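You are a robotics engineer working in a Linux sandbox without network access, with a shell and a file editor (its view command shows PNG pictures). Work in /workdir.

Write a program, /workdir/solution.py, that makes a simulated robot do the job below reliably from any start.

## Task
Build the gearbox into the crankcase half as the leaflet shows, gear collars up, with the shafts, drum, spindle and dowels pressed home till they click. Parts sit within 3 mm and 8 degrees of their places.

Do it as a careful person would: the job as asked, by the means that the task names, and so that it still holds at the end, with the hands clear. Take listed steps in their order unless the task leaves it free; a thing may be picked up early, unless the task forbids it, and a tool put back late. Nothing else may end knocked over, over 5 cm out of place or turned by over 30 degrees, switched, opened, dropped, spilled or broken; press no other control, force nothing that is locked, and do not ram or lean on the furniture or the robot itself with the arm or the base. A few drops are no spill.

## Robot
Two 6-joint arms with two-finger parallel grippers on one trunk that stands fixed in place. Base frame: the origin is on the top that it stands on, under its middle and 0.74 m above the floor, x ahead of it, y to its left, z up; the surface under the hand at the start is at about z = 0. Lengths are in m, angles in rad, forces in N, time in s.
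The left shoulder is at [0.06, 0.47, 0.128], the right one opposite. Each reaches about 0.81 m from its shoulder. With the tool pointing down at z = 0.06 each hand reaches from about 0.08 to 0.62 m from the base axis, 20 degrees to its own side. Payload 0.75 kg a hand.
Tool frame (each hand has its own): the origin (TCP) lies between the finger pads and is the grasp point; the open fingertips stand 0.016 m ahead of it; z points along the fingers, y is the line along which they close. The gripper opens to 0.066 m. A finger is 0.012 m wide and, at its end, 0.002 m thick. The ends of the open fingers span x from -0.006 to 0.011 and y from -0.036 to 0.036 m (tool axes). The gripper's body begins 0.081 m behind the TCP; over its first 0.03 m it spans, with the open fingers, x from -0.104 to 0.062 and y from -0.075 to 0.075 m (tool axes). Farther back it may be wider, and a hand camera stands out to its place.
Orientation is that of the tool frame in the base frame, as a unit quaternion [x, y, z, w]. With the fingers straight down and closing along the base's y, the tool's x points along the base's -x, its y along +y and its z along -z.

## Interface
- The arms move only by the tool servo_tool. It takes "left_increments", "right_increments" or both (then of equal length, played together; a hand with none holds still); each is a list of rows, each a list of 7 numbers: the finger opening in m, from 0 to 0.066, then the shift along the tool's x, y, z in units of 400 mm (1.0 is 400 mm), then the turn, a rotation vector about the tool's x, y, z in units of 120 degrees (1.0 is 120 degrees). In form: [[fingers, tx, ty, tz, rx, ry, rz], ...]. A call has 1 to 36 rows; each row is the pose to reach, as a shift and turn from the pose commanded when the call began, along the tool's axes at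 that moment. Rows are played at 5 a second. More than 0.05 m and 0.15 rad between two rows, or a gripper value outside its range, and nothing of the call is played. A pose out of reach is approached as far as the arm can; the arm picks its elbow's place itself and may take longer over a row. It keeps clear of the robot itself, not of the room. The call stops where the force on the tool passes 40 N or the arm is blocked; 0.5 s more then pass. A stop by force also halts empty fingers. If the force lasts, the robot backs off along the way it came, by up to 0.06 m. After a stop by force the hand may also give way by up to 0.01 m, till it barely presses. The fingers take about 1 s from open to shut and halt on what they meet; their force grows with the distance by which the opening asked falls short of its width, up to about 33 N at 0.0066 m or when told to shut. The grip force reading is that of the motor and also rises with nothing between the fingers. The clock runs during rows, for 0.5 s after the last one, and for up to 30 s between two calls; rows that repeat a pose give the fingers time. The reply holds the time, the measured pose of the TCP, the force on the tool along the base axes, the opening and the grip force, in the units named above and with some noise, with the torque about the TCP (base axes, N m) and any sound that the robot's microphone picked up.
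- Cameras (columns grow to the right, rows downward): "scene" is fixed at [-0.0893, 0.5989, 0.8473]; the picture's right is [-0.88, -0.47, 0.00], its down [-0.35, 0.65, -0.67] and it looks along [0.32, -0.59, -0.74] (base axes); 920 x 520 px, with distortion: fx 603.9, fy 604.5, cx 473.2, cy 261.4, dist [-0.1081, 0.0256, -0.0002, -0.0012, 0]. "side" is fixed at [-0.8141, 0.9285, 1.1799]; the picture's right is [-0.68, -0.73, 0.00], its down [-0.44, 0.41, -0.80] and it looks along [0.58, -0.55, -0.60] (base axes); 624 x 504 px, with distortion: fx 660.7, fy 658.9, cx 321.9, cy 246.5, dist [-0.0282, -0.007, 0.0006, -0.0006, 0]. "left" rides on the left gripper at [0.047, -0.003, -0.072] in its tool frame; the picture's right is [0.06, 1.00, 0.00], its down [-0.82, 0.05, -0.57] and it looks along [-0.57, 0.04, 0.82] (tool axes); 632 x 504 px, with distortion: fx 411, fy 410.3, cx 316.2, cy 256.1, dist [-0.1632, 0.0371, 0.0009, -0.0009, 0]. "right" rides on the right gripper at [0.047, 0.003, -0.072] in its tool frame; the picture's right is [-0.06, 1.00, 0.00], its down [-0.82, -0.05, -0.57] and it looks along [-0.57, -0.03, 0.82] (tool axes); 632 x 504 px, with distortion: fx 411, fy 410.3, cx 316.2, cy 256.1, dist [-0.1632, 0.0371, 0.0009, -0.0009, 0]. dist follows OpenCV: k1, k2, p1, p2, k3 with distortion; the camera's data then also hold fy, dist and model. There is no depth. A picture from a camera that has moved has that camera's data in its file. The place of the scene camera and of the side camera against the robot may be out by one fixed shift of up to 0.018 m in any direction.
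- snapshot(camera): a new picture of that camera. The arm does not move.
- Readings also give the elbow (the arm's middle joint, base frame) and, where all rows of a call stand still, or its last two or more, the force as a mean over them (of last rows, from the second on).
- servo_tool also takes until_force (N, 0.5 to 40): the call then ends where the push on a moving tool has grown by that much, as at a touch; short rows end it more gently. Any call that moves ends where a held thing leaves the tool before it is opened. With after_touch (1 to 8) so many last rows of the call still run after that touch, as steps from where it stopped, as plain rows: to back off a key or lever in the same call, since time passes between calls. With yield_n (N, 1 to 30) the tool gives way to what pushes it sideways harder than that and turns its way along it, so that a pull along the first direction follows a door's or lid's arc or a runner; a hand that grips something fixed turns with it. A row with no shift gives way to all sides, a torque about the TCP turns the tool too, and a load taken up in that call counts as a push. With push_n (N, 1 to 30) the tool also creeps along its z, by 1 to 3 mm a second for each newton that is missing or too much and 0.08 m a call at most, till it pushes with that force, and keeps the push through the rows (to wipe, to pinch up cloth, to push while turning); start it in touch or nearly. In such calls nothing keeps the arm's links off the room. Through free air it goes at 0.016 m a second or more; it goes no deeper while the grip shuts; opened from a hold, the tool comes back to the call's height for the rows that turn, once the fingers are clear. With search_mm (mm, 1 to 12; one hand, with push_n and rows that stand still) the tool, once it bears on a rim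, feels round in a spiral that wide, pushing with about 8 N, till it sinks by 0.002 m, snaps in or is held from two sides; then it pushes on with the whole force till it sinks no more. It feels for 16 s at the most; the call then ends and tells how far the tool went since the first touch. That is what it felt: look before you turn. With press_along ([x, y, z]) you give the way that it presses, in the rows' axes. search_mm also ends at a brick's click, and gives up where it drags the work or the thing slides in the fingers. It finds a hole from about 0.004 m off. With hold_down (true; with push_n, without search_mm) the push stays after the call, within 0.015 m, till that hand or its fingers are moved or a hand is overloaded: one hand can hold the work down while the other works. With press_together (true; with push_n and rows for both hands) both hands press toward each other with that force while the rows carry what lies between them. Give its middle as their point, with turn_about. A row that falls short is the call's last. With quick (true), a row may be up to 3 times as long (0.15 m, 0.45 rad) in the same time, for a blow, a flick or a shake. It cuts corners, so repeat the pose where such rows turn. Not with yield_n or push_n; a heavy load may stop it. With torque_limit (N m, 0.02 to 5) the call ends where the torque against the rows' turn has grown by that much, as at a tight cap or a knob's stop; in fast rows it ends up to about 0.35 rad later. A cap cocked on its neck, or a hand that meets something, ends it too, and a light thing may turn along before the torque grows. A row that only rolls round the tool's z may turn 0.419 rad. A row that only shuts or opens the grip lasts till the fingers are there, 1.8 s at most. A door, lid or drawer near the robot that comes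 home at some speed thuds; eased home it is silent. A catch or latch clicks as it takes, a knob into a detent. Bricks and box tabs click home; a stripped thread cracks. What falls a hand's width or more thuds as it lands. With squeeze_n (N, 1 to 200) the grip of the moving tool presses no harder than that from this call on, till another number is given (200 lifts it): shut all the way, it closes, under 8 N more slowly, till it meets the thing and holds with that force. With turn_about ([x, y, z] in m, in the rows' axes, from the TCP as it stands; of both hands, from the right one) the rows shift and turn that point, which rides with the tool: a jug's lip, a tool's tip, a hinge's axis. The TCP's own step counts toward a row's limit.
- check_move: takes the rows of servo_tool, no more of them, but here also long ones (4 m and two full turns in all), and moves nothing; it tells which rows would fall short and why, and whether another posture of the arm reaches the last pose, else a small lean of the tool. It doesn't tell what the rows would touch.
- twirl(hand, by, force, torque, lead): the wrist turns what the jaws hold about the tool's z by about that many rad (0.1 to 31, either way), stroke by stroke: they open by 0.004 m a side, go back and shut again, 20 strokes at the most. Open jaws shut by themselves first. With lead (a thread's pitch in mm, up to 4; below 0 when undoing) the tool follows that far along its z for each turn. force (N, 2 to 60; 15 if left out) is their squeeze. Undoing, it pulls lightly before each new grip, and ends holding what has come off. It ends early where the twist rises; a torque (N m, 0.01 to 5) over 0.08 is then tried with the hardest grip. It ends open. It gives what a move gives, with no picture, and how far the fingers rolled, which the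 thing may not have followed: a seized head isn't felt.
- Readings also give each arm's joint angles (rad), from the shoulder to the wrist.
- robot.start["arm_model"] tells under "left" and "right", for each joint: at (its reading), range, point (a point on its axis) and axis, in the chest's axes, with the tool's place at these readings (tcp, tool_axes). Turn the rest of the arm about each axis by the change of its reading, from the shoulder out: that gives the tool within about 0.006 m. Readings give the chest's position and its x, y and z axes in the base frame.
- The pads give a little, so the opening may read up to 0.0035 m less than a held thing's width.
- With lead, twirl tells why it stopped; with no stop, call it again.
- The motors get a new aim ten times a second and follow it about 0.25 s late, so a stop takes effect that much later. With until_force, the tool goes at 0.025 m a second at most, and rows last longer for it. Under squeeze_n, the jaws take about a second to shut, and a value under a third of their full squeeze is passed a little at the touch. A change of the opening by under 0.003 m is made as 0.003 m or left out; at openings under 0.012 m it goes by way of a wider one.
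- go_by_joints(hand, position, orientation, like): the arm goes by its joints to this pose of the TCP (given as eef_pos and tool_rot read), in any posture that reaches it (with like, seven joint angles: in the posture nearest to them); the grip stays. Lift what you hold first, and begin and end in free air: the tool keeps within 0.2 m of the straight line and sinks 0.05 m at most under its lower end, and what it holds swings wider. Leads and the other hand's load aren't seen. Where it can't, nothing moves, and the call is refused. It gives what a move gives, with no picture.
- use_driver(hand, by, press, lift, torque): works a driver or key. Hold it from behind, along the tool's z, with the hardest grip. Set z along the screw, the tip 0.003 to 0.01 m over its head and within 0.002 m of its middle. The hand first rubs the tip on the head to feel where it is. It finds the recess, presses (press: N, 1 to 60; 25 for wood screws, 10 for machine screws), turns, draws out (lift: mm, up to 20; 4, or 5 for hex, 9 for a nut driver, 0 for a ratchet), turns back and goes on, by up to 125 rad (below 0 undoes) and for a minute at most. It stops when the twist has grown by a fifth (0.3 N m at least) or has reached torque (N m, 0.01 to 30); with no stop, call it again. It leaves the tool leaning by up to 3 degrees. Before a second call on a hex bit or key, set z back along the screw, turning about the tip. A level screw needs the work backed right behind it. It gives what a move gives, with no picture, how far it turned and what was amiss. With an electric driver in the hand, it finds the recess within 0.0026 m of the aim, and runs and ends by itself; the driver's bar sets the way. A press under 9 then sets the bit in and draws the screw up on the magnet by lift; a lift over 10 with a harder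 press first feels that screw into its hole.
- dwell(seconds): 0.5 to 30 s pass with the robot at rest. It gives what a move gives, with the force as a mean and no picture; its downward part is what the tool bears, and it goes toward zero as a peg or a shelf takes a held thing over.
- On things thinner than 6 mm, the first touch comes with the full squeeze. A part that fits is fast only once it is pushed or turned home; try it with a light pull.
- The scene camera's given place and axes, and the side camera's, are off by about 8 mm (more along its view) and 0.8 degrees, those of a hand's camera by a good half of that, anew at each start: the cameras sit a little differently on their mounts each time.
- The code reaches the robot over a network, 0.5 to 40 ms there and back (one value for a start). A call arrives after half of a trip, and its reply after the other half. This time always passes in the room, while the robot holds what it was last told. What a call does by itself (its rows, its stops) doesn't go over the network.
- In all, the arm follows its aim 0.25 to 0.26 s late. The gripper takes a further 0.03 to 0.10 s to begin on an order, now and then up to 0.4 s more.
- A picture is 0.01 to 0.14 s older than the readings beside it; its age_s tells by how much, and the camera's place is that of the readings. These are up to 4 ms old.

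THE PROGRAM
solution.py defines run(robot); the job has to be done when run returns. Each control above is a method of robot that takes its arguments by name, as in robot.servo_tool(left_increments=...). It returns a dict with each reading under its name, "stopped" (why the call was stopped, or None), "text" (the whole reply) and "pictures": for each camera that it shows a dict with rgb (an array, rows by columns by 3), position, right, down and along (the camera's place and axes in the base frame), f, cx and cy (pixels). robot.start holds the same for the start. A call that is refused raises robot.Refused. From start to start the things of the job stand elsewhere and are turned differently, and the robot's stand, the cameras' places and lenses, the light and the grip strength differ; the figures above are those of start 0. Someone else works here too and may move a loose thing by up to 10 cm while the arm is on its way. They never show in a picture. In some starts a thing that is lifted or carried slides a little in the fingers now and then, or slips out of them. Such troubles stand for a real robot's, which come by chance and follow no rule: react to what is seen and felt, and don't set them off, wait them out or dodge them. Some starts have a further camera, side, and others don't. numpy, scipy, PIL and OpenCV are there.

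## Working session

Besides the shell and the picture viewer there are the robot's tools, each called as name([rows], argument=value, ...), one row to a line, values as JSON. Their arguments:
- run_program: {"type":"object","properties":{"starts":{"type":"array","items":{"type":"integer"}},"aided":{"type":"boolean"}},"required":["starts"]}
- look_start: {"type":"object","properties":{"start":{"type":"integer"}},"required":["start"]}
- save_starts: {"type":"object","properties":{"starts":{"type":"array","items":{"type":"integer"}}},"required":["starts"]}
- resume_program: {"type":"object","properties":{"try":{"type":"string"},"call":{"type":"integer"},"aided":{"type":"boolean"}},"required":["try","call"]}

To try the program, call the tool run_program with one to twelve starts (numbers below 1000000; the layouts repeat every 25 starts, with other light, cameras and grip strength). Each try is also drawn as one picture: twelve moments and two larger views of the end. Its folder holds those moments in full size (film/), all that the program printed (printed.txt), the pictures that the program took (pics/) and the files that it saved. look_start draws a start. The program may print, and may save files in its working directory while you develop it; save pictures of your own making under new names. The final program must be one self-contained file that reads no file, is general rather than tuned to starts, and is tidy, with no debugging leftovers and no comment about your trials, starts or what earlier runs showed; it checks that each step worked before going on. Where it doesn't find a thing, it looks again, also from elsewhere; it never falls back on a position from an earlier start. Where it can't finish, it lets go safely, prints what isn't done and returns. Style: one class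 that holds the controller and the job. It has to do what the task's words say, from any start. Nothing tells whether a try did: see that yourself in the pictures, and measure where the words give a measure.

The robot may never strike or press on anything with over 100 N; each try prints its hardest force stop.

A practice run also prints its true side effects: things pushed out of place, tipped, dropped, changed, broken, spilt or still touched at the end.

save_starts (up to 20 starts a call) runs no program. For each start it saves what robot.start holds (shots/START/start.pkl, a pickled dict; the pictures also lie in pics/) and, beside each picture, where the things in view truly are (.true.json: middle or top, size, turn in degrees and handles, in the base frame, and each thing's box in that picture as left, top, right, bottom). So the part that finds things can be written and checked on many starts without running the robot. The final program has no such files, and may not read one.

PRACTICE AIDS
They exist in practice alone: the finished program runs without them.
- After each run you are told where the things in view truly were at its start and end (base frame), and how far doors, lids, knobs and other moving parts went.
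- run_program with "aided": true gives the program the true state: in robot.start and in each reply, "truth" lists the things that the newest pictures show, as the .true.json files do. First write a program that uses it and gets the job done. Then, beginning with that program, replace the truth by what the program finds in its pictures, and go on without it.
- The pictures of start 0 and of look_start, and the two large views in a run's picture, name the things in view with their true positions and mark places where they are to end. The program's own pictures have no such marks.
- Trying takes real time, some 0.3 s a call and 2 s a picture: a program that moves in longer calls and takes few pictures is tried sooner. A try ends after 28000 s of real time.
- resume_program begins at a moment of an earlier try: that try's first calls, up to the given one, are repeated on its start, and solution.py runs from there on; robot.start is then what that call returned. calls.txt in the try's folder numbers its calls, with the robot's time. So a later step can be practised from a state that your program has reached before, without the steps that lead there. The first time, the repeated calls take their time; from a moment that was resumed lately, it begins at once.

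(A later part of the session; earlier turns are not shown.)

```bash
cd /workdir; sed -n 1,420p gearbox.py
```

```text
"""Builds the gearbox into the crankcase half, in the leaflet's order.

Lengths are in millimetres, angles in radians, and poses are 4 x 4 matrices in the base frame.
"""
from itertools import product
from types import SimpleNamespace as Record

import cv2
import numpy as np
from scipy.ndimage import map_coordinates
from scipy.optimize import least_squares, linear_sum_assignment

DEG = np.pi / 180
X, Y, Z = np.eye(3)


# ---------------------------------------------------------------- poses

def shift(x=0.0, y=0.0, z=0.0):
    pose = np.eye(4)
    pose[:3, 3] = x, y, z
    return pose


def turn(rotation_vector):
    pose = np.eye(4)
    pose[:3, :3] = cv2.Rodrigues(np.asarray(rotation_vector, float))[0]
    return pose


def motion(twist):
    """The pose for a shift and a rotation vector."""
    pose = turn(twist[3:])
    pose[:3, 3] = twist[:3]
    return pose


def twist_of(pose):
    rotation = pose[:3, :3]
    axis = np.array([rotation[2, 1] - rotation[1, 2], rotation[0, 2] - rotation[2, 0],
                     rotation[1, 0] - rotation[0, 1]]) / 2
    sine, cosine = np.linalg.norm(axis), (np.trace(rotation) - 1) / 2
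    if cosine < -0.99:
        return np.r_[pose[:3, 3], cv2.Rodrigues(rotation)[0].ravel()]
    return np.r_[pose[:3, 3], axis * (np.arctan2(sine, cosine) / max(sine, 1e-12))]


def inverse(pose):
    result = np.eye(4)
    result[:3, :3] = pose[:3, :3].T
    result[:3, 3] = -pose[:3, 3] @ pose[:3, :3]
    return result


def carry(pose, points):
    return np.asarray(points, float) @ pose[:3, :3].T + pose[:3, 3]


def unit(vectors):
    return vectors / np.maximum(np.linalg.norm(vectors, axis=-1, keepdims=True), 1e-12)


def pointing_down(heading=0.0, lean=0.0):
    """The tool's attitude; with a lean above zero the fingertips lead along the heading."""
    return turn(Z * heading) @ turn(Y * (np.pi - lean))


# ---------------------------------------------------------------- the arms

SIDE = {"left": -1, "right": 1}
OTHER = {"left": "right", "right": "left"}
SHOULDER = {"left": np.array([60.0, 470.0, 127.9]), "right": np.array([60.0, -470.0, 127.9])}
UPPER_ARM, FOREARM, WRIST_TO_TCP = np.array([59.5, 0.0, 300.0]), 300.0, 199.7
JOINT_RANGE = np.array([[-3.05, -1.81, 0.30, -3.05, 0.20, -3.05], [1.34, 1.22, 3.10, 3.05, 2.19, 3.05]])
JOINT_PLAY = np.array([4.5, 2.0, 3.0, 2.0, 1.5, 3.0]) * 1e-3
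JOINT_PLAY_BY_LOAD = np.array([0.0, 1.05, 0.0, 0.0, 0.0, 0.0]) * 1e-3
JOINT_SAG = np.array([0.0, 2.4, 2.6, 6.0, 2.0, 0.0]) * 1e-3
JOINT_STIFFNESS = np.array([70.0, 200.0, 220.0, 45.0, 75.0, 24.0])
CAMERA_MOUNT = {"left": motion(np.r_[47.0, -3.4, -71.3, np.array([-28.04, -26.46, 83.54]) * DEG]),
                "right": motion(np.r_[46.9, 2.5, -71.7, np.array([-26.82, -28.52, 90.14]) * DEG])}


def arm_chain(hand, joints):
    """The tool's pose, and a point on each joint's axis with that axis."""
    axes = np.array([Z * SIDE[hand], Y, Y, Z * SIDE[hand], Y, Z * SIDE[hand]])
    links = (SHOULDER[hand], np.zeros(3), UPPER_ARM, Z * FOREARM, np.zeros(3), np.zeros(3))
    pose, points, directions = np.eye(4), [], []
    for link, axis, angle in zip(links, axes, joints):
        pose = pose @ motion(np.r_[link, axis * angle])
        points.append(pose[:3, 3])
        directions.append(pose[:3, :3] @ axis)
    return pose @ shift(z=WRIST_TO_TCP), np.array(points), np.array(directions)


def arm_joints(hand, pose):
    """The elbow-up joint angles for a tool pose; a pose out of reach gives a stretched elbow."""
    wrist = pose[:3, 3] - WRIST_TO_TCP * pose[:3, 2] - SHOULDER[hand]
    upper, crook = np.linalg.norm(UPPER_ARM), np.arctan2(UPPER_ARM[0], UPPER_ARM[2])
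    bearing = np.arctan2(wrist[1], wrist[0])
    bend = np.arccos(np.clip((wrist @ wrist - upper ** 2 - FOREARM ** 2) / (2 * upper * FOREARM), -1, 1))
    pitch = (np.arctan2(np.hypot(wrist[0], wrist[1]), wrist[2])
             - np.arctan2(FOREARM * np.sin(bend), upper + FOREARM * np.cos(bend)))
    rest = (turn(Z * bearing) @ turn(Y * (pitch + bend))).T @ pose
    side = SIDE[hand]
    return np.array([bearing * side, pitch - crook, bend + crook, np.arctan2(rest[1, 2], rest[0, 2]) * side,
                     np.arccos(np.clip(rest[2, 2], -1, 1)), np.arctan2(rest[2, 1], -rest[2, 0]) * side])


def within_reach(hand, pose):
    """The pose, drawn toward the shoulder at its own height if it lies too far out."""
    wrist = pose[:3, 3] - WRIST_TO_TCP * pose[:3, 2] - SHOULDER[hand]
    spread = np.hypot(wrist[0], wrist[1])
    excess = max(0.0, 1 - np.sqrt(max(598 ** 2 - wrist[2] ** 2, 1.0)) / spread)
    return shift(*(-excess * wrist[:2])) @ pose


def joint_margin(joints):
    """How far the joints are from their limits, and the upper arm from leaning out over the stand's side."""
    return min((joints - JOINT_RANGE[0]).min(), (JOINT_RANGE[1] - joints).min(),
               0.19 + np.sin(joints[1]) * np.sin(joints[0]))


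def sag_and_play(hand, joints):
    """How far the arm's weight turns each joint, and how far a motor must lead its joint to overcome friction."""
    tool, points, axes = arm_chain(hand, joints)
    torque = np.zeros(6)
    for mass, centre, carried_by in ((0.8, 0.3 * points[1] + 0.7 * points[2], 2),
                                     (0.9, 0.5 * (points[2] + points[3]), 3),
                                     (0.9, carry(tool, [-10, 0, -125]), 6)):
        lever = centre - points[:carried_by]
        torque[:carried_by] += 9.81e-3 * mass * (lever[:, 0] * axes[:carried_by, 1] - lever[:, 1] * axes[:carried_by, 0])
    return JOINT_SAG * torque, JOINT_PLAY + JOINT_PLAY_BY_LOAD * abs(torque)


# ---------------------------------------------------------------- shapes

def disc(radius, bottom, top, x=0.0, y=0.0):
    """A solid is an upright prism: centre, yaw, half length, half width, corner radius, bottom, top."""
    return x, y, 0.0, 0.0, 0.0, radius, bottom, top


def block(start, end, width, bottom, top):
    (x, y), (dx, dy) = np.add(start, end) / 2, np.subtract(end, start)
    return x, y, np.arctan2(dy, dx), np.hypot(dx, dy) / 2, width / 2, 0.0, bottom, top


def wall(corners, width, bottom, top):
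    return [block(start, end, width, bottom, top) for start, end in zip(corners, corners[1:])]


def distances(solids, points):
    """The signed distance from each point to the nearest of the solids."""
    x, y, yaw, length, width, radius, bottom, top = np.asarray(solids, np.float32).T
    points = np.asarray(points, np.float32)
    dx, dy = points[..., :1] - x, points[..., 1:2] - y
    along = abs(dx * np.cos(yaw) + dy * np.sin(yaw)) - length
    across = abs(dy * np.cos(yaw) - dx * np.sin(yaw)) - width
    flat = np.hypot(np.maximum(along, 0), np.maximum(across, 0)) + np.minimum(np.maximum(along, across), 0) - radius
    tall = np.maximum(points[..., 2:] - top, bottom - points[..., 2:])
    return (np.hypot(np.maximum(flat, 0), np.maximum(tall, 0)) + np.minimum(np.maximum(flat, tall), 0)).min(-1)


def outline(solid, spacing):
    """Points round a solid's footprint, and their outward normals."""
    x, y, yaw, length, width, radius = solid[:6]
    if radius:
        angles = np.linspace(0, 2 * np.pi, int(2 * np.pi * radius / spacing) + 4, endpoint=False)
        normals = np.c_[np.cos(angles), np.sin(angles), 0 * angles]
        return [x, y, 0] + radius * normals, normals
    corners = np.array([[1, 1, 0], [-1, 1, 0], [-1, -1, 0], [1, -1, 0]]) * [length, width, 0]
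    sides = [np.linspace(a, b, int(np.linalg.norm(b - a) / spacing) + 1, endpoint=False)
             for a, b in zip(corners, np.roll(corners, -1, 0))]
    normals = np.concatenate([np.tile(normal, (len(side), 1)) for side, normal in zip(sides, (Y, -X, -Y, X))])
    return carry(shift(x, y) @ turn(Z * yaw), np.concatenate(sides)), carry(turn(Z * yaw), normals)


def skin(solids, spacing):
    """Points on the sides of the solids."""
    return np.concatenate([outline(solid, spacing)[0] + Z * height for solid in solids
                           for height in np.linspace(solid[6], solid[7], int((solid[7] - solid[6]) / spacing) + 2)])


def finger_slice(z):
    """The finger's extent along the tool's x and, from its pad outward, along y."""
    sections = np.array([[-72, -30, 24, 8, 30], [-50, -33, 29, 7, 27], [-20, -20, 18, 3.5, 18],
                         [0, -11, 13, 1, 10], [16, -4.5, 9.5, 0, 2.5]])
    return [np.interp(z, sections[:, 0], column) for column in sections[:, 1:].T]


def finger_skin():
    slices = []
    for z in (16, 13, 10, 6, 2, -2, -7, -12, -18, -25, -32, -40, -48, -56, -64, -72):
        back, front, inner, outer = finger_slice(z)
        middle = (inner + outer) / 2
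        slices.append(outline(block((back, middle), (front, middle), outer - inner, z, z), 4.5 - z / 16)[0] + Z * z)
    return np.concatenate(slices)


FINGER = finger_skin()
FINGER_FACE = np.array([[x, 0, z] for z in np.arange(-24, 16.1, 1.0) for x in np.linspace(*finger_slice(z)[:2], 12)])
HAND_BODY = np.concatenate([
    skin([block((-38, 0), (30, 0), 158, -108, -71), block((20, 0), (64, 0), 26, -125, -68),
          block((-122, 0), (-45, 0), 58, -150, -87), block((-18, 0), (10, 0), 130, -72, -71),
          block((-100, 0), (-65, 0), 20, -88, -87)], 13),
    skin([block((-52, 0), (32, 0), 76, -235, -110)], 24)])


def hand_skin(*openings):
    finger = np.concatenate([FINGER + Y * opening / 2 for opening in openings])
    return np.concatenate([finger, finger * [1, -1, 1], HAND_BODY])


def pinch_pose(x, y, low, high, attitude):
    """The tool pose whose pads reach down to `low` and, up to `high`, are centred on the place."""
    face = carry(attitude, FINGER_FACE)
    lowest = face[:, 2].min()
    centre = face[face[:, 2] <= lowest + high - low].mean(0)
    return shift(x - centre[0], y - centre[1], low - lowest) @ attitude


# ---------------------------------------------------------------- the parts

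UNSEEN, BENCH, RED, STEEL, BROWN, YELLOW = range(6)


def model(kind, colour, solids, profiles=(), body=None):
    """A part as it stands when built in, with its origin on its axis at its foot.

    `solids` are what it bumps with. In a picture it shows its `profiles` and the upright edges of its `body`.
    """
    points = skin(solids, 6)
    corners = [np.concatenate([outline(solid, 3)[0] + Z * height for height in solid[6:]]) for solid in solids]
    return Record(kind=kind, colour=colour, solids=np.array(solids), skin=points, corners=corners,
                  body=np.array(body or solids), profiles=profiles, middle=((points.min(0) + points.max(0)) / 2).round(),
                  height=max(solid[7] for solid in solids), radius=max(solid[5] for solid in solids))


def rings(*circles, centre=(0, 0)):
    """Profiles for radii and heights. A profile is a closed line of corners, anticlockwise, with its bottom and top."""
    angles = np.linspace(0, 2 * np.pi, 41)
    return [(centre + radius * np.c_[np.cos(angles), np.sin(angles)], height, height) for radius, height in circles]


def rectangle(length, width, bottom, top):
    return np.array([(1, 1), (-1, 1), (-1, -1), (1, -1), (1, 1)]) * [length / 2, width / 2], bottom, top


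def gear(diameter, height):
    radius, collar = diameter / 2, disc(12, 10, height)
    grooves = [(radius - inset, 10) for inset in (3.0, 4.2) if radius > 17]
    return model("gear", STEEL, [disc(radius, 0, 10), collar],
                 rings((7.6, height), (12, height), (12, 10), (radius + 1.8, 10), *grooves), [collar])


def shaft(colour, solids, circles):
    return model("shaft", colour, [disc(6, 0, 11.5), *solids], rings((5.9, 0), *circles))


PRONG = [(47, 14.7), (39, 14.7), (30.5, 11), (25.5, 3)]
FORK_SIDE = np.array([(28.7, 3), (31.5, 9), (38, 12.7), (47.8, 12.8), (47.8, 16.8), (40.5, 17.2), (36, 16.3),
                      (29, 12.2), (24.5, 6), (6, 6)])
FORK_PROFILE = np.r_[FORK_SIDE[::-1] * [1, -1], FORK_SIDE], 0, 4
PINION_TEETH = [(radius, (18 * tooth + flank) * DEG) for tooth in range(21)
                for radius, flank in ((13.3, -5.8), (16.4, -2.5), (16.4, 2.5), (13.3, 5.8))][:81]
PINION_PROFILE = np.array([(radius * np.cos(angle), radius * np.sin(angle)) for radius, angle in PINION_TEETH]), 10, 10
SHAFT_TIP = [disc(6.7, 78, 85), disc(5.6, 86.5, 89)]
MODELS = {
    "mainshaft": shaft(STEEL, [disc(10.1, 11.5, 27.5), disc(7.3, 27.5, 78), *SHAFT_TIP],
                       [(10.1, 21.5), (10.1, 27.5), (6.7, 78), (5, 89)]),
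    "countershaft": shaft(STEEL, [disc(7.3, 11.5, 78), *SHAFT_TIP], [(7.2, 11.5), (6.7, 78), (5, 89)]),
    "kick spindle": shaft(BROWN, [disc(12.2, 11.5, 15), disc(7.5, 15, 102.5), disc(5.5, 102.5, 104.5)],
                          [(12.2, 11.5), (12, 15), (7.5, 15), (7.5, 102.5), (5.5, 104.5)]),
    "largest countershaft gear": gear(58, 16),
    "large countershaft gear": gear(52, 16),
    "small countershaft gear": gear(46, 16),
    "smallest countershaft gear": gear(37, 13),
    "small mainshaft gear": gear(26, 16),
    "medium mainshaft gear": gear(32, 16),
    "large mainshaft gear": gear(42, 13),
    "kick pinion": model("gear", BROWN, [disc(14.5, 0, 10)], [*rings((7.6, 10)), PINION_PROFILE], [disc(12.6, 0, 10)]),
    "shift fork": model("fork", YELLOW, [disc(8, 0, 16), block((5, 0), (27, 0), 11.5, 0, 4), *wall(PRONG, 4.3, 0, 4),
                                           *wall(np.multiply(PRONG, [1, -1]), 4.3, 0, 4)],
                        [*rings((5.3, 16), (8, 16), (8, 0)), FORK_PROFILE], [disc(8, 0, 16)]),
    "thrust washer": model("washer", STEEL, [disc(13, 0, 2)], rings((7.7, 2), (13, 2), (13, 0))),
    "shift drum": model("drum", STEEL, [disc(6, 0, 12), disc(15, 12, 68), disc(6, 68, 80)],
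                        rings((5, 0), (6, 1), (6, 12), (15, 12.5), (15, 67.5), (6, 68), (6, 79), (5, 80)),
                        [disc(6, 1, 12), disc(15, 12.5, 67.5), disc(6, 68, 79)]),
    "oil strainer": model("strainer", STEEL, [block((-18, 0), (18, 0), 5, 0, 34)], [rectangle(36, 5, 0, 34)]),
    "case dowel": model("dowel", STEEL, [disc(5, 0, 24)], rings((3.4, 0), (4, 0), (5, 1), (5, 23), (4, 24), (3.4, 24)),
                        [disc(5, 1, 23)])}

MAIN, COUNTER, RAIL, SPINDLE, DRUM = (0, 0), (0, -40), (35.7, -20), (-23.7, -77.8), (63, -20)
DOWELS = (-50, 72), (52, -94)


def stage(name, place, seat, entry, drops=(0,), yaw=0.0):
    """A part's place in the case, the heights of its foot when seated and when entering, and where it may be let go."""
    return Record(name=name, seat=shift(*place, seat) @ turn(Z * yaw * DEG), entry=entry, drops=drops)


STAGES = (
    stage("countershaft", COUNTER, 28.5, 40, (0, 3)), stage("mainshaft", MAIN, 28.5, 40, (0, 3)),
    stage("largest countershaft gear", COUNTER, 40, 117.5, (0, 8, 16)),
    stage("small mainshaft gear", MAIN, 56, 117.5, (0, 8)), stage("large countershaft gear", COUNTER, 56, 117.5, (0, 8)),
    stage("shift fork", RAIL, 66, 106.5, yaw=-150.7),
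    stage("medium mainshaft gear", MAIN, 72, 117.5, (0, 8)), stage("small countershaft gear", COUNTER, 72, 117.5, (0, 8)),
    stage("shift fork", RAIL, 82, 106.5, yaw=150.7),
    stage("large mainshaft gear", MAIN, 88, 117.5, (0, 6)), stage("smallest countershaft gear", COUNTER, 88, 117.5, (0, 6)),
    stage("thrust washer", MAIN, 101, 117.5, (1, 4)), stage("thrust washer", COUNTER, 101, 117.5, (1, 4)),
    stage("kick spindle", SPINDLE, 28.5, 40, (0, 3)), stage("shift drum", DRUM, 28.5, 40, (0, 3)),
    stage("kick pinion", SPINDLE, 45, 133, (0, 8, 16, 26)), stage("oil strainer", (-43, 22), 27, 44, (0, 5), 90),
    stage("case dowel", DOWELS[0], 45, 55, (0, 2, 4)), stage("case dowel", DOWELS[1], 45, 55, (0, 2, 4)))
PRESSED = ("shaft", "drum", "dowel")
# For each kind of part: the depth at which it is surely in, and the forces that feel it in.
ENTRY = {"shaft": (5, (4, 7, 10)), "drum": (5, (4, 7, 10)), "dowel": (4, (4, 6, 8)), "fork": (7, (4, 7, 9)),
         "strainer": (5, (3, 5, 7)), "gear": (8, (2, 4, 5)), "washer": (7, (1, 2, 3))}

RIM = [(-59, -75), (-60, 0), (-56, 50), (-47, 85), (-30, 106), (0, 114), (30, 108), (48, 90), (55, 60), (63, 30),
       (82, 5), (87, -20), (81, -55), (62, -86), (35, -100), (-10, -111), (-40, -104), (-54, -92), (-59, -75)]
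CASE = [block((-80, -2.5), (110, -2.5), 265, 0, 8), block((-55, -5), (50, -5), 190, 0, 22), *wall(RIM, 9, 0, 54),
        disc(19.5, 0, 40, *MAIN), disc(19.5, 0, 40, *COUNTER), disc(33.5, 0, 39, 6, 72), disc(12, 0, 40, *SPINDLE),
        disc(12, 0, 40, *DRUM), *(disc(10, 0, 55, *place) for place in DOWELS), disc(7, 0, 66, *RAIL), disc(5, 0, 106.5, *RAIL),
        block((-43.2, 0), (-43.2, 8), 13, 0, 44), block((-43.2, 36), (-43.2, 44), 13, 0, 44),
        *(disc(7, 0, 54, *lug) for lug in ((-62, 33), (-62, -77), (-12, -113), (75, -58), (87, 2), (55, 72), (42, 101), (-14, 114))),
        *(disc(8, 0, 15, x, y) for x in (-68, 98) for y in (-123, 118))]
ROBOT = [disc(54, 0, 65), disc(42, 0, 130), disc(28, 0, 260, -20),
         *(disc(radius, 0, top, *SHOULDER[hand][:2]) for hand in SIDE for radius, top in ((108, 16), (72, 90), (64, 200)))]
RACKS = (
    Record(length=213, width=46, ribs=[],
           slots=(("mainshaft", shift(-80.5, 0, 6)), ("countershaft", shift(-30.5, 0, 6)), ("kick spindle", shift(79.5, 0, 6)))),
    Record(length=136, width=90, ribs=[block((-29, 11), (-29, 43), 7, 0, 24), block((27, 11), (27, 43), 7, 0, 24),
                                       block((14, -21), (60, -21), 18, 0, 24)],
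           slots=(("thrust washer", shift(-29, 27, 24)), ("thrust washer", shift(27, 27, 24)), ("oil strainer", shift(37, -21, 16)))))
RACK_TOP = 16.0


# ---------------------------------------------------------------- pictures

def project(view, points):
    local = carry(inverse(view.camera), points)
    depth = np.maximum(local[..., 2], 1.0)
    x, y = np.clip(local[..., 0] / depth, -1.4, 1.4), np.clip(local[..., 1] / depth, -1.4, 1.4)
    k1, k2, p1, p2 = view.distortion[:4]
    r2 = x * x + y * y
    gain = 1 + k1 * r2 + k2 * r2 * r2
    bent = np.stack([x * gain + 2 * p1 * x * y + p2 * (r2 + 2 * x * x),
                     y * gain + p1 * (r2 + 2 * y * y) + 2 * p2 * x * y], -1)
    return bent * view.focal + view.centre


def sight_lines(view, pixels):
    matrix = np.array([[view.focal[0], 0, view.centre[0]], [0, view.focal[1], view.centre[1]], [0, 0, 1]])
    flat = cv2.undistortPointsIter(np.asarray(pixels, float).reshape(-1, 1, 2), matrix, view.distortion,
                                   None, None, (cv2.TERM_CRITERIA_COUNT, 12, 0)).reshape(-1, 2)
    return np.c_[flat, np.ones(len(flat))] @ view.camera[:3, :3].T


def onto_level(view, pixels, height):
    lines, eye = sight_lines(view, pixels), view.camera[:3, 3]
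    return eye + lines * ((height - eye[2]) / np.minimum(lines[:, 2], -1e-3))[:, None]


def sample(image, pixels):
    return map_coordinates(image, [pixels[..., 1], pixels[..., 0]], order=1, mode="nearest")


def colour_channels(rgb):
    red, green, blue = cv2.split(cv2.GaussianBlur(rgb.astype(np.float32), (0, 0), 0.7))
    return {"light": np.log((red + green + blue) / 3 + 8), "red": 2 * (red - green) / (red + green + 16),
            "blue": 2 * (blue - red) / (blue + red + 16)}


def finger_mask(view):
    mask = np.zeros(view.rgb.shape[:2], np.uint8)
    camera = Record(**{**vars(view), "camera": inverse(view.tool) @ view.camera})
    for side in (1, -1):
        finger = (FINGER[FINGER[:, 2] > -58] + Y * (view.width / 2 - 0.3)) * [1, side, 1]
        cv2.fillConvexPoly(mask, cv2.convexHull(project(camera, finger).astype(np.int32)), 1)
    return cv2.dilate(mask, np.ones((5, 5), np.uint8)) > 0


def edge_field(view):
    """Edge strength and direction at each pixel, as a complex number of twice the normal's angle."""
    if not hasattr(view, "edges"):
        field = 0
        for name, gain in (("light", 1.0), ("red", 1.3), ("blue", 1.6)):
            smooth = cv2.GaussianBlur(view.channels[name], (0, 0), 0.5 if name == "light" else 0.9)
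            field = field + (gain / 8 * (cv2.Sobel(smooth, -1, 1, 0) + 1j * cv2.Sobel(smooth, -1, 0, 1))) ** 2
        view.hidden = finger_mask(view)
        view.edges = np.where(view.hidden, 0, field).astype(np.complex64)
    return view.edges


def visible_edges(view, shape, pose, spacing):
    """Points on the part's edges that the camera can see, in the part's frame, with their picture normals."""
    eye, points, tangents = carry(inverse(pose), view.camera[:3, 3]), [], []
    for solid in shape.body:
        x, y, _, _, _, radius, bottom, top = solid
        if radius:
            tangent = np.arccos(min(1.0, radius / np.hypot(eye[0] - x, eye[1] - y)))
            angles = np.arctan2(eye[1] - y, eye[0] - x) + np.array([-tangent, tangent])
            posts = np.c_[x + radius * np.cos(angles), y + radius * np.sin(angles), [0, 0]]
        else:
            posts = outline(solid, np.inf)[0]
        heights = np.arange(bottom + spacing, top - spacing / 2, spacing)[:, None] if top - bottom > 2.5 else np.zeros((0, 1))
        points += [post + heights * Z for post in posts]
        tangents += [np.tile(Z, (len(posts) * len(heights), 1))]
    for corners, bottom, top in shape.profiles:
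        lengths = np.r_[0, np.cumsum(np.linalg.norm(np.diff(corners, axis=0), axis=1))]
        marks = np.linspace(0.2, lengths[-1] - 0.2, int(lengths[-1] / spacing) + 8)
        rim, before, after = (np.c_[np.interp(at, lengths, corners[:, 0]), np.interp(at, lengths, corners[:, 1]), 0 * at]
                              for at in (marks, marks - 0.2, marks + 0.2))
        directions = unit(after - before)
        facing = (((eye - rim) * np.cross(directions, Z)).sum(1) > 0) & (bottom < top)
        points += [rim + Z * top, rim[facing] + Z * bottom]
        tangents += [directions, directions[facing]]
    points, tangents = np.concatenate(points), np.concatenate(tangents)
    rays = points[:, None] + unit(eye - points)[:, None] * np.geomspace(1.2, 90, 16)[:, None]
    clear = (distances(shape.body, rays) > -0.12).all(1)
    points, tangents = points[clear], tangents[clear]
```

```bash
cd /workdir; sed -n 420,800p gearbox.py
```

```text
    points, tangents = points[clear], tangents[clear]
    pixels = project(view, carry(pose, points))
    along = unit(project(view, carry(pose, points + 0.1 * tangents)) - pixels)
    edge_field(view)
    shown = (pixels > 4).all(1) & (pixels < np.array(view.rgb.shape[1::-1]) - 5).all(1)
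    shown[shown] = ~view.hidden[tuple(pixels[shown].round().astype(int).T[::-1])]
    return points[shown], np.c_[along[:, 1], -along[:, 0]][shown]


def edge_match(view, pixels, normals):
    """How well the picture has an edge with these normals at these pixels, from -1 to 1, and its strength."""
    field = sample(edge_field(view), pixels)
    strength = (field * (normals[..., 0] - 1j * normals[..., 1]) ** 2).real
    return strength / (abs(field) + 0.025 ** 2), np.sqrt(np.maximum(strength, 0))


def fit_part(views, shape, pose, freedom):
    """Fits a part's edges to pictures, from a pose that may be off by a few of `freedom`'s twists.

    The twists are in the part's frame. Gives the pose and the share of its edges that were found.
    """
    spacing = max(0.7, min(np.linalg.norm(view.camera[:3, 3] - pose[:3, 3]) for view in views) / 130)

    def linearised(weights):
        moved = pose @ motion(weights @ freedom)
        for view in views:
            points, normals = visible_edges(view, shape, moved, spacing)
            pixels = project(view, carry(moved, points))
            slopes = np.stack([project(view, carry(pose @ motion(weights @ freedom + 0.05 * twist), points)) - pixels
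                               for twist in freedom], -1) / 0.05
            yield view, pixels, normals, slopes

    def refine(weights, reaches):
        for reach in reaches:
            rows, misses, trust = [], [], []
            for view, pixels, normals, slopes in linearised(weights):
                steps = np.arange(-reach - 0.5, reach + 0.6, 0.5)
                match, strength = edge_match(view, pixels[:, None] + steps[:, None] * normals[:, None], normals[:, None])
                middle = strength[:, 1:-1]
                peaks = (middle >= strength[:, :-2]) & (middle > strength[:, 2:]) & (match[:, 1:-1] > 0.3)
                merit = peaks * np.sqrt(middle) * match[:, 1:-1] / (1 + (steps[1:-1] / reach) ** 2)
                best, each = merit.argmax(1) + 1, np.arange(len(pixels))
                before, peak, after = (strength[each, best + k] for k in (-1, 0, 1))
                misses.append(steps[best] + 0.25 * (before - after) / np.minimum(before - 2 * peak + after, -1e-9))
                trust.append(np.where(merit.max(1) > 0, match[each, best], 0))
                rows.append(np.einsum("nak,na->nk", slopes, normals))
            rows, misses, trust = map(np.concatenate, (rows, misses, trust))
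            misses, step = np.where(trust > 0, misses, 0), np.zeros(len(freedom))
            for _ in range(4):
                weight = 0.3 * trust / (1 + ((misses - rows @ step) / (0.4 + reach / 5)) ** 2)
                step = np.linalg.solve(rows.T * weight @ rows + np.eye(len(freedom)), rows.T * weight @ misses - weights)
            weights = weights + step
        found = (trust * np.exp(-(misses - rows @ step) ** 2 / 2)).sum() / max(len(trust), 40)
        return found - 0.002 * weights @ weights, weights, found

    trials = np.random.default_rng(0).normal(size=(2500, len(freedom)))
    scores = -0.004 * (trials ** 2).sum(1)
    for view, pixels, normals, slopes in linearised(np.zeros(len(freedom))):
        some = slice(None, None, len(pixels) // 120 + 1)
        field = edge_field(view) / (abs(edge_field(view)) + 0.025 ** 2)
        field = cv2.GaussianBlur(field.real, (0, 0), 1.5) + 1j * cv2.GaussianBlur(field.imag, (0, 0), 1.5)
        spots = (pixels[some] + np.einsum("nak,tk->tna", slopes[some], trials)).round().astype(int)
        values = field[spots[..., 1].clip(0, field.shape[0] - 1), spots[..., 0].clip(0, field.shape[1] - 1)]
        scores += (values @ (normals[some, 0] - 1j * normals[some, 1]) ** 2).real / max(values.shape[1], 30) / len(views)
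    starts = [np.zeros(len(freedom)), *trials[np.argsort(-scores)[:3]]]
    _, weights, _ = max((refine(start, (4, 3, 2)) for start in starts), key=lambda result: result[0])
    _, weights, found = refine(weights, (2, 2))
    return pose @ motion(weights @ freedom), found


def freedoms(pose, frame, shifts, turns):
    """Twists of a part at `pose`, along and about the axes of another frame, of the sizes given."""
    local = inverse(pose) @ frame
    axes, origin = local[:3, :3].T, local[:3, 3]
    twists = [np.r_[axis * size, 0, 0, 0] for axis, size in zip(axes, shifts)]
    twists += [np.r_[np.cross(origin, axis), axis] * size * DEG for axis, size in zip(axes, turns)]
    return np.array([twist for twist in twists if twist.any()])


# ---------------------------------------------------------------- finding things

CELL = 2.0
GRID = np.stack(np.meshgrid(np.arange(-80, 820, CELL), np.arange(-620, 620, CELL), [0.0], indexing="ij"), -1)[:, :, 0]
WORK_AREA = (abs(GRID[..., 0] - 370) < 370) & (abs(GRID[..., 1]) < 540)
SURVEY = ((520, 0), (330, 160), (130, 110), (150, 320), (350, 350), (480, 190), (600, 340),
          (130, -90), (320, -190), (160, -290), (350, -390), (480, -210), (600, -350))


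def tints(view):
    """The colour of each pixel, judged against the grey of the fingers."""
    if not hasattr(view, "tints"):
        edge_field(view)
        blue, red = (view.channels[name] - np.median(view.channels[name][view.hidden]) for name in ("blue", "red"))
        glare = view.channels["light"] > np.log(222)
        bench = ((blue > 0.16) & ~view.hidden & ~glare).astype(np.float32)
        level = (cv2.blur(blue * bench, (121, 121)) + 0.02 * 0.28) / (cv2.blur(bench, (121, 121)) + 0.02)
        view.tints = np.select([view.hidden, glare, blue > level - 0.13, red > 0.66, blue > -0.3, red > -0.34 * blue],
                               [UNSEEN, STEEL, BENCH, RED, STEEL, BROWN], YELLOW).astype(np.uint8)
    return view.tints


def tints_at(view, points):
    pixels = project(view, points).astype(np.float32)
    return cv2.remap(tints(view), pixels[..., 0], pixels[..., 1], cv2.INTER_NEAREST)


def chart(views, heights):
    """For each cell of the grid at these heights, the share of each colour in what the views show of it."""
    points, votes = GRID + Z * np.asarray(heights)[..., None], np.zeros((6, *GRID.shape[:2]), np.float32)
    for view in views:
        lines = view.camera[:3, 3] - points
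        steepness = lines[..., 2] / np.linalg.norm(lines, axis=-1)
        votes += (tints_at(view, points) == np.arange(6)[:, None, None]) * (steepness > 0.45) * steepness ** 4
    return votes / np.maximum(votes[BENCH:].sum(0), 1e-9)


def patches(mask, width):
    """The cells of each connected patch that is at least so wide, as points."""
    size = int(width / CELL)
    kernel = cv2.getStructuringElement(cv2.MORPH_ELLIPSE, (size, size))
    count, labels = cv2.connectedComponents(cv2.morphologyEx(mask.astype(np.uint8), cv2.MORPH_OPEN, kernel))
    return [GRID[labels == label] for label in range(1, count)]


def widened(mask, margin):
    size = 2 * int(margin / CELL) + 1
    return cv2.dilate(np.uint8(mask), cv2.getStructuringElement(cv2.MORPH_ELLIPSE, (size, size))) > 0


def cells_near(point, radius):
    return np.hypot(GRID[..., 0] - point[0], GRID[..., 1] - point[1]) < radius


def cells_of(points):
    """The rows and the columns of the grid under these points."""
    return tuple(np.clip(((points - GRID[0, 0])[..., axis] / CELL).round().astype(np.int32), 0, GRID.shape[axis] - 1) for axis in (0, 1))


def relief(things):
    """How high these things reach over each cell of the grid, by what they cover low down."""
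    hulls, heights = [], np.zeros(GRID.shape[:2], np.float32)
    for thing in things:
        for solid in thing.solids:
            rim = outline(solid, 8)[0]
            hulls.append(carry(thing.pose, np.r_[rim + Z * solid[6], rim + Z * min(solid[7], solid[6] + 110)]))
    for hull in sorted(hulls, key=lambda points: points[:, 2].max()):
        cv2.fillConvexPoly(heights, cv2.convexHull(np.c_[cells_of(hull)[::-1]]), hull[:, 2].max())
    return heights


def settled(shape, pose, ground):
    """The pose in which a part comes to rest on the ground's relief, propped up where that is uneven."""
    middle, slopes = carry(pose, shape.middle), np.array(list(product(np.arange(-0.48, 0.5, 0.04), repeat=2)))
    points = carry(pose, shape.skin)
    gaps = points[:, 2] - ground[cells_of(points)]
    drops = (gaps + slopes @ (points - middle)[:, :2].T).min(1)
    best = np.argmax(drops - 2 * np.linalg.norm(slopes, axis=1))
    return shift(*middle - Z * drops[best]) @ turn(np.cross(np.r_[slopes[best], 0], Z)) @ shift(*-middle) @ pose


def bounding_box(points):
    """The middle of the smallest rectangle round the points, the angle of its long side, and its sides."""
    centre, sides, angle = cv2.minAreaRect(points[:, :2].astype(np.float32))
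    return np.r_[centre, 0], (angle + 90 * (sides[0] < sides[1])) * DEG, max(sides) + CELL, min(sides) + CELL


def best_views(views, centre, radius, count=2):
    """The views that show a place most fully, most closely and against the barest ground."""
    around = (np.asarray(centre) + outline(disc(radius, 0, 0), radius / 6)[0])[None]

    def merit(view):
        colours, line = tints_at(view, around), view.camera[:3, 3] - centre
        clear = np.mean((colours == BENCH) | (colours == RED))
        return np.mean(colours != UNSEEN) ** 5 * (0.2 + clear) * line[2] ** 3 / (line @ line) ** 2

    ranked = sorted(((merit(view), index) for index, view in enumerate(views)), reverse=True)[:count]
    return [views[index] for value, index in ranked if value >= 0.5 * ranked[0][0]]


def match_silhouette(view, shape, pose, reach):
    """Slides a part over the bench to where its silhouette fits a picture best; gives the fit, to 1, and the pose."""
    scale = view.focal[0] / np.linalg.norm(view.camera[:3, 3] - pose[:3, 3])
    band, reach = int(3 * scale) + 1, int(reach * scale) + 1
    hulls = [project(view, carry(pose, points)) for points in shape.corners]
    corner = np.floor(np.concatenate(hulls).min(0)).astype(int) - band
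    size = np.minimum(np.ceil(np.concatenate(hulls).max(0)).astype(int) + band - corner, 700)
    inside = np.zeros(size[::-1], np.uint8)
    for hull in hulls:
        cv2.fillConvexPoly(inside, cv2.convexHull((hull - corner).round().astype(np.int32)), 1)
    kernel = cv2.getStructuringElement(cv2.MORPH_ELLIPSE, (2 * band + 1, 2 * band + 1))
    core, outside = cv2.erode(inside, kernel), cv2.dilate(inside, kernel) - inside
    lining = inside - core + 0.25 * core
    colours = cv2.warpAffine(tints(view), np.c_[np.eye(2), reach - corner], tuple(size + 2 * reach), flags=cv2.INTER_NEAREST)
    own = cv2.morphologyEx(np.uint8(colours == shape.colour), cv2.MORPH_CLOSE, kernel) > 0
    bare = ((colours == BENCH) | (colours == RED)) & ~own
    scores = (cv2.matchTemplate((own + 0.4 * (colours > RED) * ~own).astype(np.float32), np.float32(lining / lining.sum()), cv2.TM_CCORR)
              + cv2.matchTemplate((bare + 0.5 * ~bare * ~own).astype(np.float32), np.float32(outside / outside.sum()), cv2.TM_CCORR) - 1)
    _, score, _, spot = cv2.minMaxLoc(scores)
    centre = carry(pose, shape.middle)
    moved = onto_level(view, project(view, centre) + spot - reach, centre[2])[0]
    return score, shift(*(moved - centre)) @ pose


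def teeth_fit(views, shape, pose):
    """How toothed a gear's face looks at this model's radius, against the radius where it looks most so."""
    radii, angles, ripple = np.arange(10, 33, 0.25), np.linspace(0, 2 * np.pi, 360), 0
    points = carry(pose, radii[:, None, None] * np.c_[np.cos(angles), np.sin(angles), 0 * angles] + Z * 10)
    for view in views:
        light = sample(view.channels["light"], project(view, points))
        ripple = ripple + np.median(abs(light[:, 3:] - light[:, :-3]), axis=1)
    ripple = np.convolve(ripple, np.ones(9), "same")
    return np.interp(shape.radius + 0.2, radii, ripple) / ripple.max()


def end_for_end(shape, pose):
    return pose @ shift(z=shape.height) @ turn(X * np.pi)


def drum_by_grooves(views, pose):
    """The drum's pose, turned end for end if its grooves say so: the foot's half has two wide plain bands."""
    heights, evidence = np.arange(15, 65.1, 0.5), 0.0
    plain = 1.0 * ((heights < 19.5) | (abs(heights - 35.5) < 3))
    for view in views:
        eye = carry(inverse(pose), view.camera[:3, 3])
        angles = np.arctan2(eye[1], eye[0]) + np.linspace(-0.9, 0.9, 25)
        points = 15 * np.c_[np.cos(angles), np.sin(angles), 0 * angles][:, None] + heights[:, None] * Z
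        evidence += sample(view.channels["light"], project(view, carry(pose, points))).mean(0) @ (plain - plain[::-1])
    return pose if evidence > 0 else end_for_end(MODELS["shift drum"], pose)


def levelled(shape, pose):
    """A part set flat on the bench with its middle over the origin, turned as little as may be from its pose."""
    axis, upright = pose[:3, 2], abs(pose[2, 2]) > 0.7
    normal = np.cross(axis, Z * np.sign(axis[2]) if upright else unit(axis * [1, 1, 0]))
    rest = turn(unit(normal) * np.arcsin(np.linalg.norm(normal))) @ shift(*-pose[:3, 3]) @ pose
    centre = carry(rest, shape.middle)
    return shift(-centre[0], -centre[1], -carry(rest, np.concatenate(shape.corners))[:, 2].min()) @ rest


def look_alikes(shape, pose):
    """The poses of a lying part that have much the same silhouette."""
    about_middle = shift(*shape.middle) @ turn(Y * 90 * DEG) @ shift(*-shape.middle)
    return [pose] + {"shaft": [end_for_end(shape, pose)], "strainer": [pose @ about_middle]}.get(shape.kind, [])


def resting_poses(shape):
    """The ways in which a part can lie on the bench with its middle over the origin."""
    spins = [turn(Z * angle) for angle in np.arange(0, 180 if shape.kind in ("dowel", "drum") else 360, 15) * DEG]
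    if shape.kind in ("gear", "washer", "fork"):
        return [spin @ shift(-shape.middle[0]) for spin in spins[:None if shape.kind == "fork" else 1]]
    side = shift(z=shape.radius or 2.5) @ turn(Y * 90 * DEG) @ turn(Z * 90 * DEG) @ shift(z=-shape.height / 2)
    return [spin @ side for spin in spins]


# ---------------------------------------------------------------- the case

CASE_CIRCLES = (
    (0, 0, 40, 12.85, "red", -1), (0, 0, 40, 9.2, "red", 1), (0, -40, 40, 12.85, "red", -1), (0, -40, 40, 9.2, "red", 1),
    (6, 72, 38.3, 21.4, "red", -1), (6, 72, 38.3, 15.5, "red", 1), (0, 0, 40, 19.2, "light", -1),
    (0, -40, 40, 19.2, "light", -1), (6, 72, 38.3, 33.3, "light", -1), (-23.7, -77.9, 40, 12.1, "light", -1),
    (63, -20, 40, 12.1, "light", -1), (-50, 72, 55, 9.8, "light", -1), (52, -94, 55, 9.8, "light", -1))
CASE_RINGS = [*(ring for x, y, z, radius, _, _ in CASE_CIRCLES for ring in rings((radius, z), centre=(x, y))),
              *(ring for place in (MAIN, COUNTER, SPINDLE, DRUM) for ring in rings((6.2, 39.8), centre=place)),
              *(ring for place in DOWELS for ring in rings((4.8, 54.6), centre=place)), *rings((5, 106.4), centre=RAIL)]
PLATE = np.array([[-80.0, -135.0], [110.0, -135.0], [110.0, 130.0], [-80.0, 130.0]])
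PLATE_TOP = 8.0


def case_edges(eye):
    """Edge samples of the case for an eye in its frame: points, outward normals, channels, signs."""
    angles = np.linspace(0, 2 * np.pi, 48, endpoint=False)
    spokes = np.c_[np.cos(angles), np.sin(angles), 0 * angles]
    groups = [(np.array([x, y, z]) + radius * spokes, spokes, channel, sign)
              for x, y, z, radius, channel, sign in CASE_CIRCLES]
    for start, end in zip(PLATE, np.roll(PLATE, -1, 0)):
        outward = unit(np.array([end[1] - start[1], start[0] - end[0], 0]))
        height = 0.0 if (eye[:2] - start) @ outward[:2] > 0 else PLATE_TOP
        groups.append((np.linspace([*start, height], [*end, height], 32)[1:-1], np.tile(outward, (30, 1)), "red", -1))
    return (np.concatenate([group[0] for group in groups]), np.concatenate([group[1] for group in groups]),
            np.concatenate([[group[2]] * len(group[0]) for group in groups]),
            np.concatenate([[group[3]] * len(group[0]) for group in groups]))


def find_seals(view):
    """A rough pose of the case from the red seals of its two small bearings, or None."""
    contours, nesting = cv2.findContours((view.channels["red"] > 0.45).astype(np.uint8),
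                                         cv2.RETR_CCOMP, cv2.CHAIN_APPROX_NONE)
    seals = []
    for hole, links in zip(contours, nesting[0] if contours else ()):
        if links[3] < 0 or len(hole) < 24 or not 0.25 < cv2.contourArea(hole) / cv2.contourArea(contours[links[3]]) < 0.75:
            continue
        rim = onto_level(view, contours[links[3]][:, 0], 40)[:, :2]
        centre = np.linalg.lstsq(np.c_[2 * rim, np.ones(len(rim))], (rim ** 2).sum(1), rcond=None)[0][:2]
        radii = np.linalg.norm(rim - centre, axis=1)
        if 9 < radii.mean() < 17 and radii.std() < 0.1 * radii.mean() and centre[0] < 520:
            seals.append(centre)
    if len(seals) != 2:
        return None
    counter, main = sorted(seals, key=lambda centre: centre[1])
    step = main - counter
    if not 30 < np.linalg.norm(step) < 50:
        return None
    eye = view.camera[:3, 3]
    origin = eye + (np.r_[main, 40] - eye) * 40 / np.linalg.norm(step)
    return shift(*origin) @ turn(Z * np.arctan2(-step[0], step[1])) @ shift(z=-40)


def fit_case(view, pose):
    """Fits the case's edges from a rough pose; gives the pose and its covariance, or None."""
    for reach, count in ((4, 192), (8, 288), (8, None), (6, None), (4, None), (3, None), (2, None), (2, None)):
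        points, normals, channels, signs = (item[:count] for item in case_edges(carry(inverse(pose), view.camera[:3, 3])))
        pixels = project(view, carry(pose, points))
        along = unit(project(view, carry(pose, points + 0.1 * np.cross(Z, normals))) - pixels)
        across = np.c_[along[:, 1], -along[:, 0]]
        across *= np.sign(((project(view, carry(pose, points + 0.1 * normals)) - pixels) * across).sum(1))[:, None]
        steps = np.arange(-reach - 1, reach + 1.1, 0.5)
        lines = pixels[:, None] + steps[:, None] * across[:, None]
        profile = np.where((channels == "red")[:, None], sample(view.channels["red"], lines) / 2,
                           sample(view.channels["light"], lines))
        slope = (profile[:, 2:] - profile[:, :-2]) * signs[:, None]
        best = np.clip(slope.argmax(1), 1, slope.shape[1] - 2)
        before, peak, after = (slope[np.arange(len(best)), best + k] for k in (-1, 0, 1))
        offset = steps[1:-1][best] + 0.25 * (before - after) / np.minimum(before - 2 * peak + after, -1e-9)
        good = ((peak > 0.04) & (peak >= before) & (peak >= after) & (pixels > 3).all(1)
                & (pixels < np.array(view.rgb.shape[1::-1]) - 4).all(1))
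        found = (pixels + offset[:, None] * across)[good]

        def misfit(twist):
            moved = project(view, carry(pose @ motion(twist * [1, 1, 1, .01, .01, .01]), points[good]))
            return np.r_[((moved - found) * across[good]).sum(1), 0.05 * twist]

        fit = least_squares(misfit, np.zeros(6), loss="cauchy", f_scale=max(0.3, reach / 6), max_nfev=12)
        pose = pose @ motion(fit.x * [1, 1, 1, .01, .01, .01])
    close = abs(fit.fun) < 0.5
    if close.sum() < 300 or np.median(abs(fit.fun)) > 0.42:
        return None
    jacobian = fit.jac[close] / [1, 1, 1, .01, .01, .01]
    return pose, np.linalg.inv(jacobian.T @ jacobian)


def likeliest_offset(misses, sight):
    """Where an opening most likely lies from its estimate, after touches that missed it.

    The estimate is least sure along the camera's line of sight.
    """
    steps = np.arange(-4, 4.1, 0.25)
    offsets = np.stack(np.meshgrid(steps, steps, [0.0], indexing="ij"), -1)[:, :, 0]
    spread = 0.7 ** 2 * np.eye(2) + 1.2 ** 2 * np.outer(sight[:2], sight[:2])
    belief = (1 + (offsets[..., :2] @ np.linalg.inv(spread) * offsets[..., :2]).sum(-1) / 5) ** -3.5
    for miss in misses:
        belief *= 1 - 0.8 * np.exp(-((offsets - miss)[..., :2] ** 2).sum(-1) / (2 * 0.65 ** 2))
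    belief = cv2.GaussianBlur(belief, (0, 0), 2)
    return offsets[np.unravel_index(belief.argmax(), belief.shape)]


class GearboxBuilder:
    """The controller of both arms, and the job."""

    def __init__(self, robot):
        self.robot = robot
        self.reading = dict(robot.start)
        self.offsets = {hand: np.zeros(6) for hand in SIDE}
        self.mount = {hand: CAMERA_MOUNT[hand].copy() for hand in SIDE}
        self.seatings = {hand: [] for hand in SIDE}
        self.lead = {hand: np.zeros(6) for hand in SIDE}
        self.opening = {hand: min(66.0, self.width(hand)) for hand in SIDE}
        self.case = None
        self.sightings = []
        self.fixtures = [Record(pose=np.eye(4), solids=ROBOT)]
        self.parts = [Record(name=stage.name, model=MODELS[stage.name], solids=MODELS[stage.name].solids,
                             stage=stage, pose=None, find=None, built=False, fallen=False, ends_known=False) for stage in STAGES]
        self.racks, self.finds, self.held = {}, [], None
        self.mistakes, self.mishaps, self.least_score = [], [], 0.85
        self.ground = np.zeros(GRID.shape[:2], np.float32)
        self.filled = self.unchecked = np.zeros(GRID.shape[:2], bool)
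        self.clutter, self.last_seen = [], np.array([300.0, 0.0, 0.0])

    # ------------------------------------------------------------ readings

    def width(self, hand):
        return 1000 * self.reading[hand + "_width"]
```

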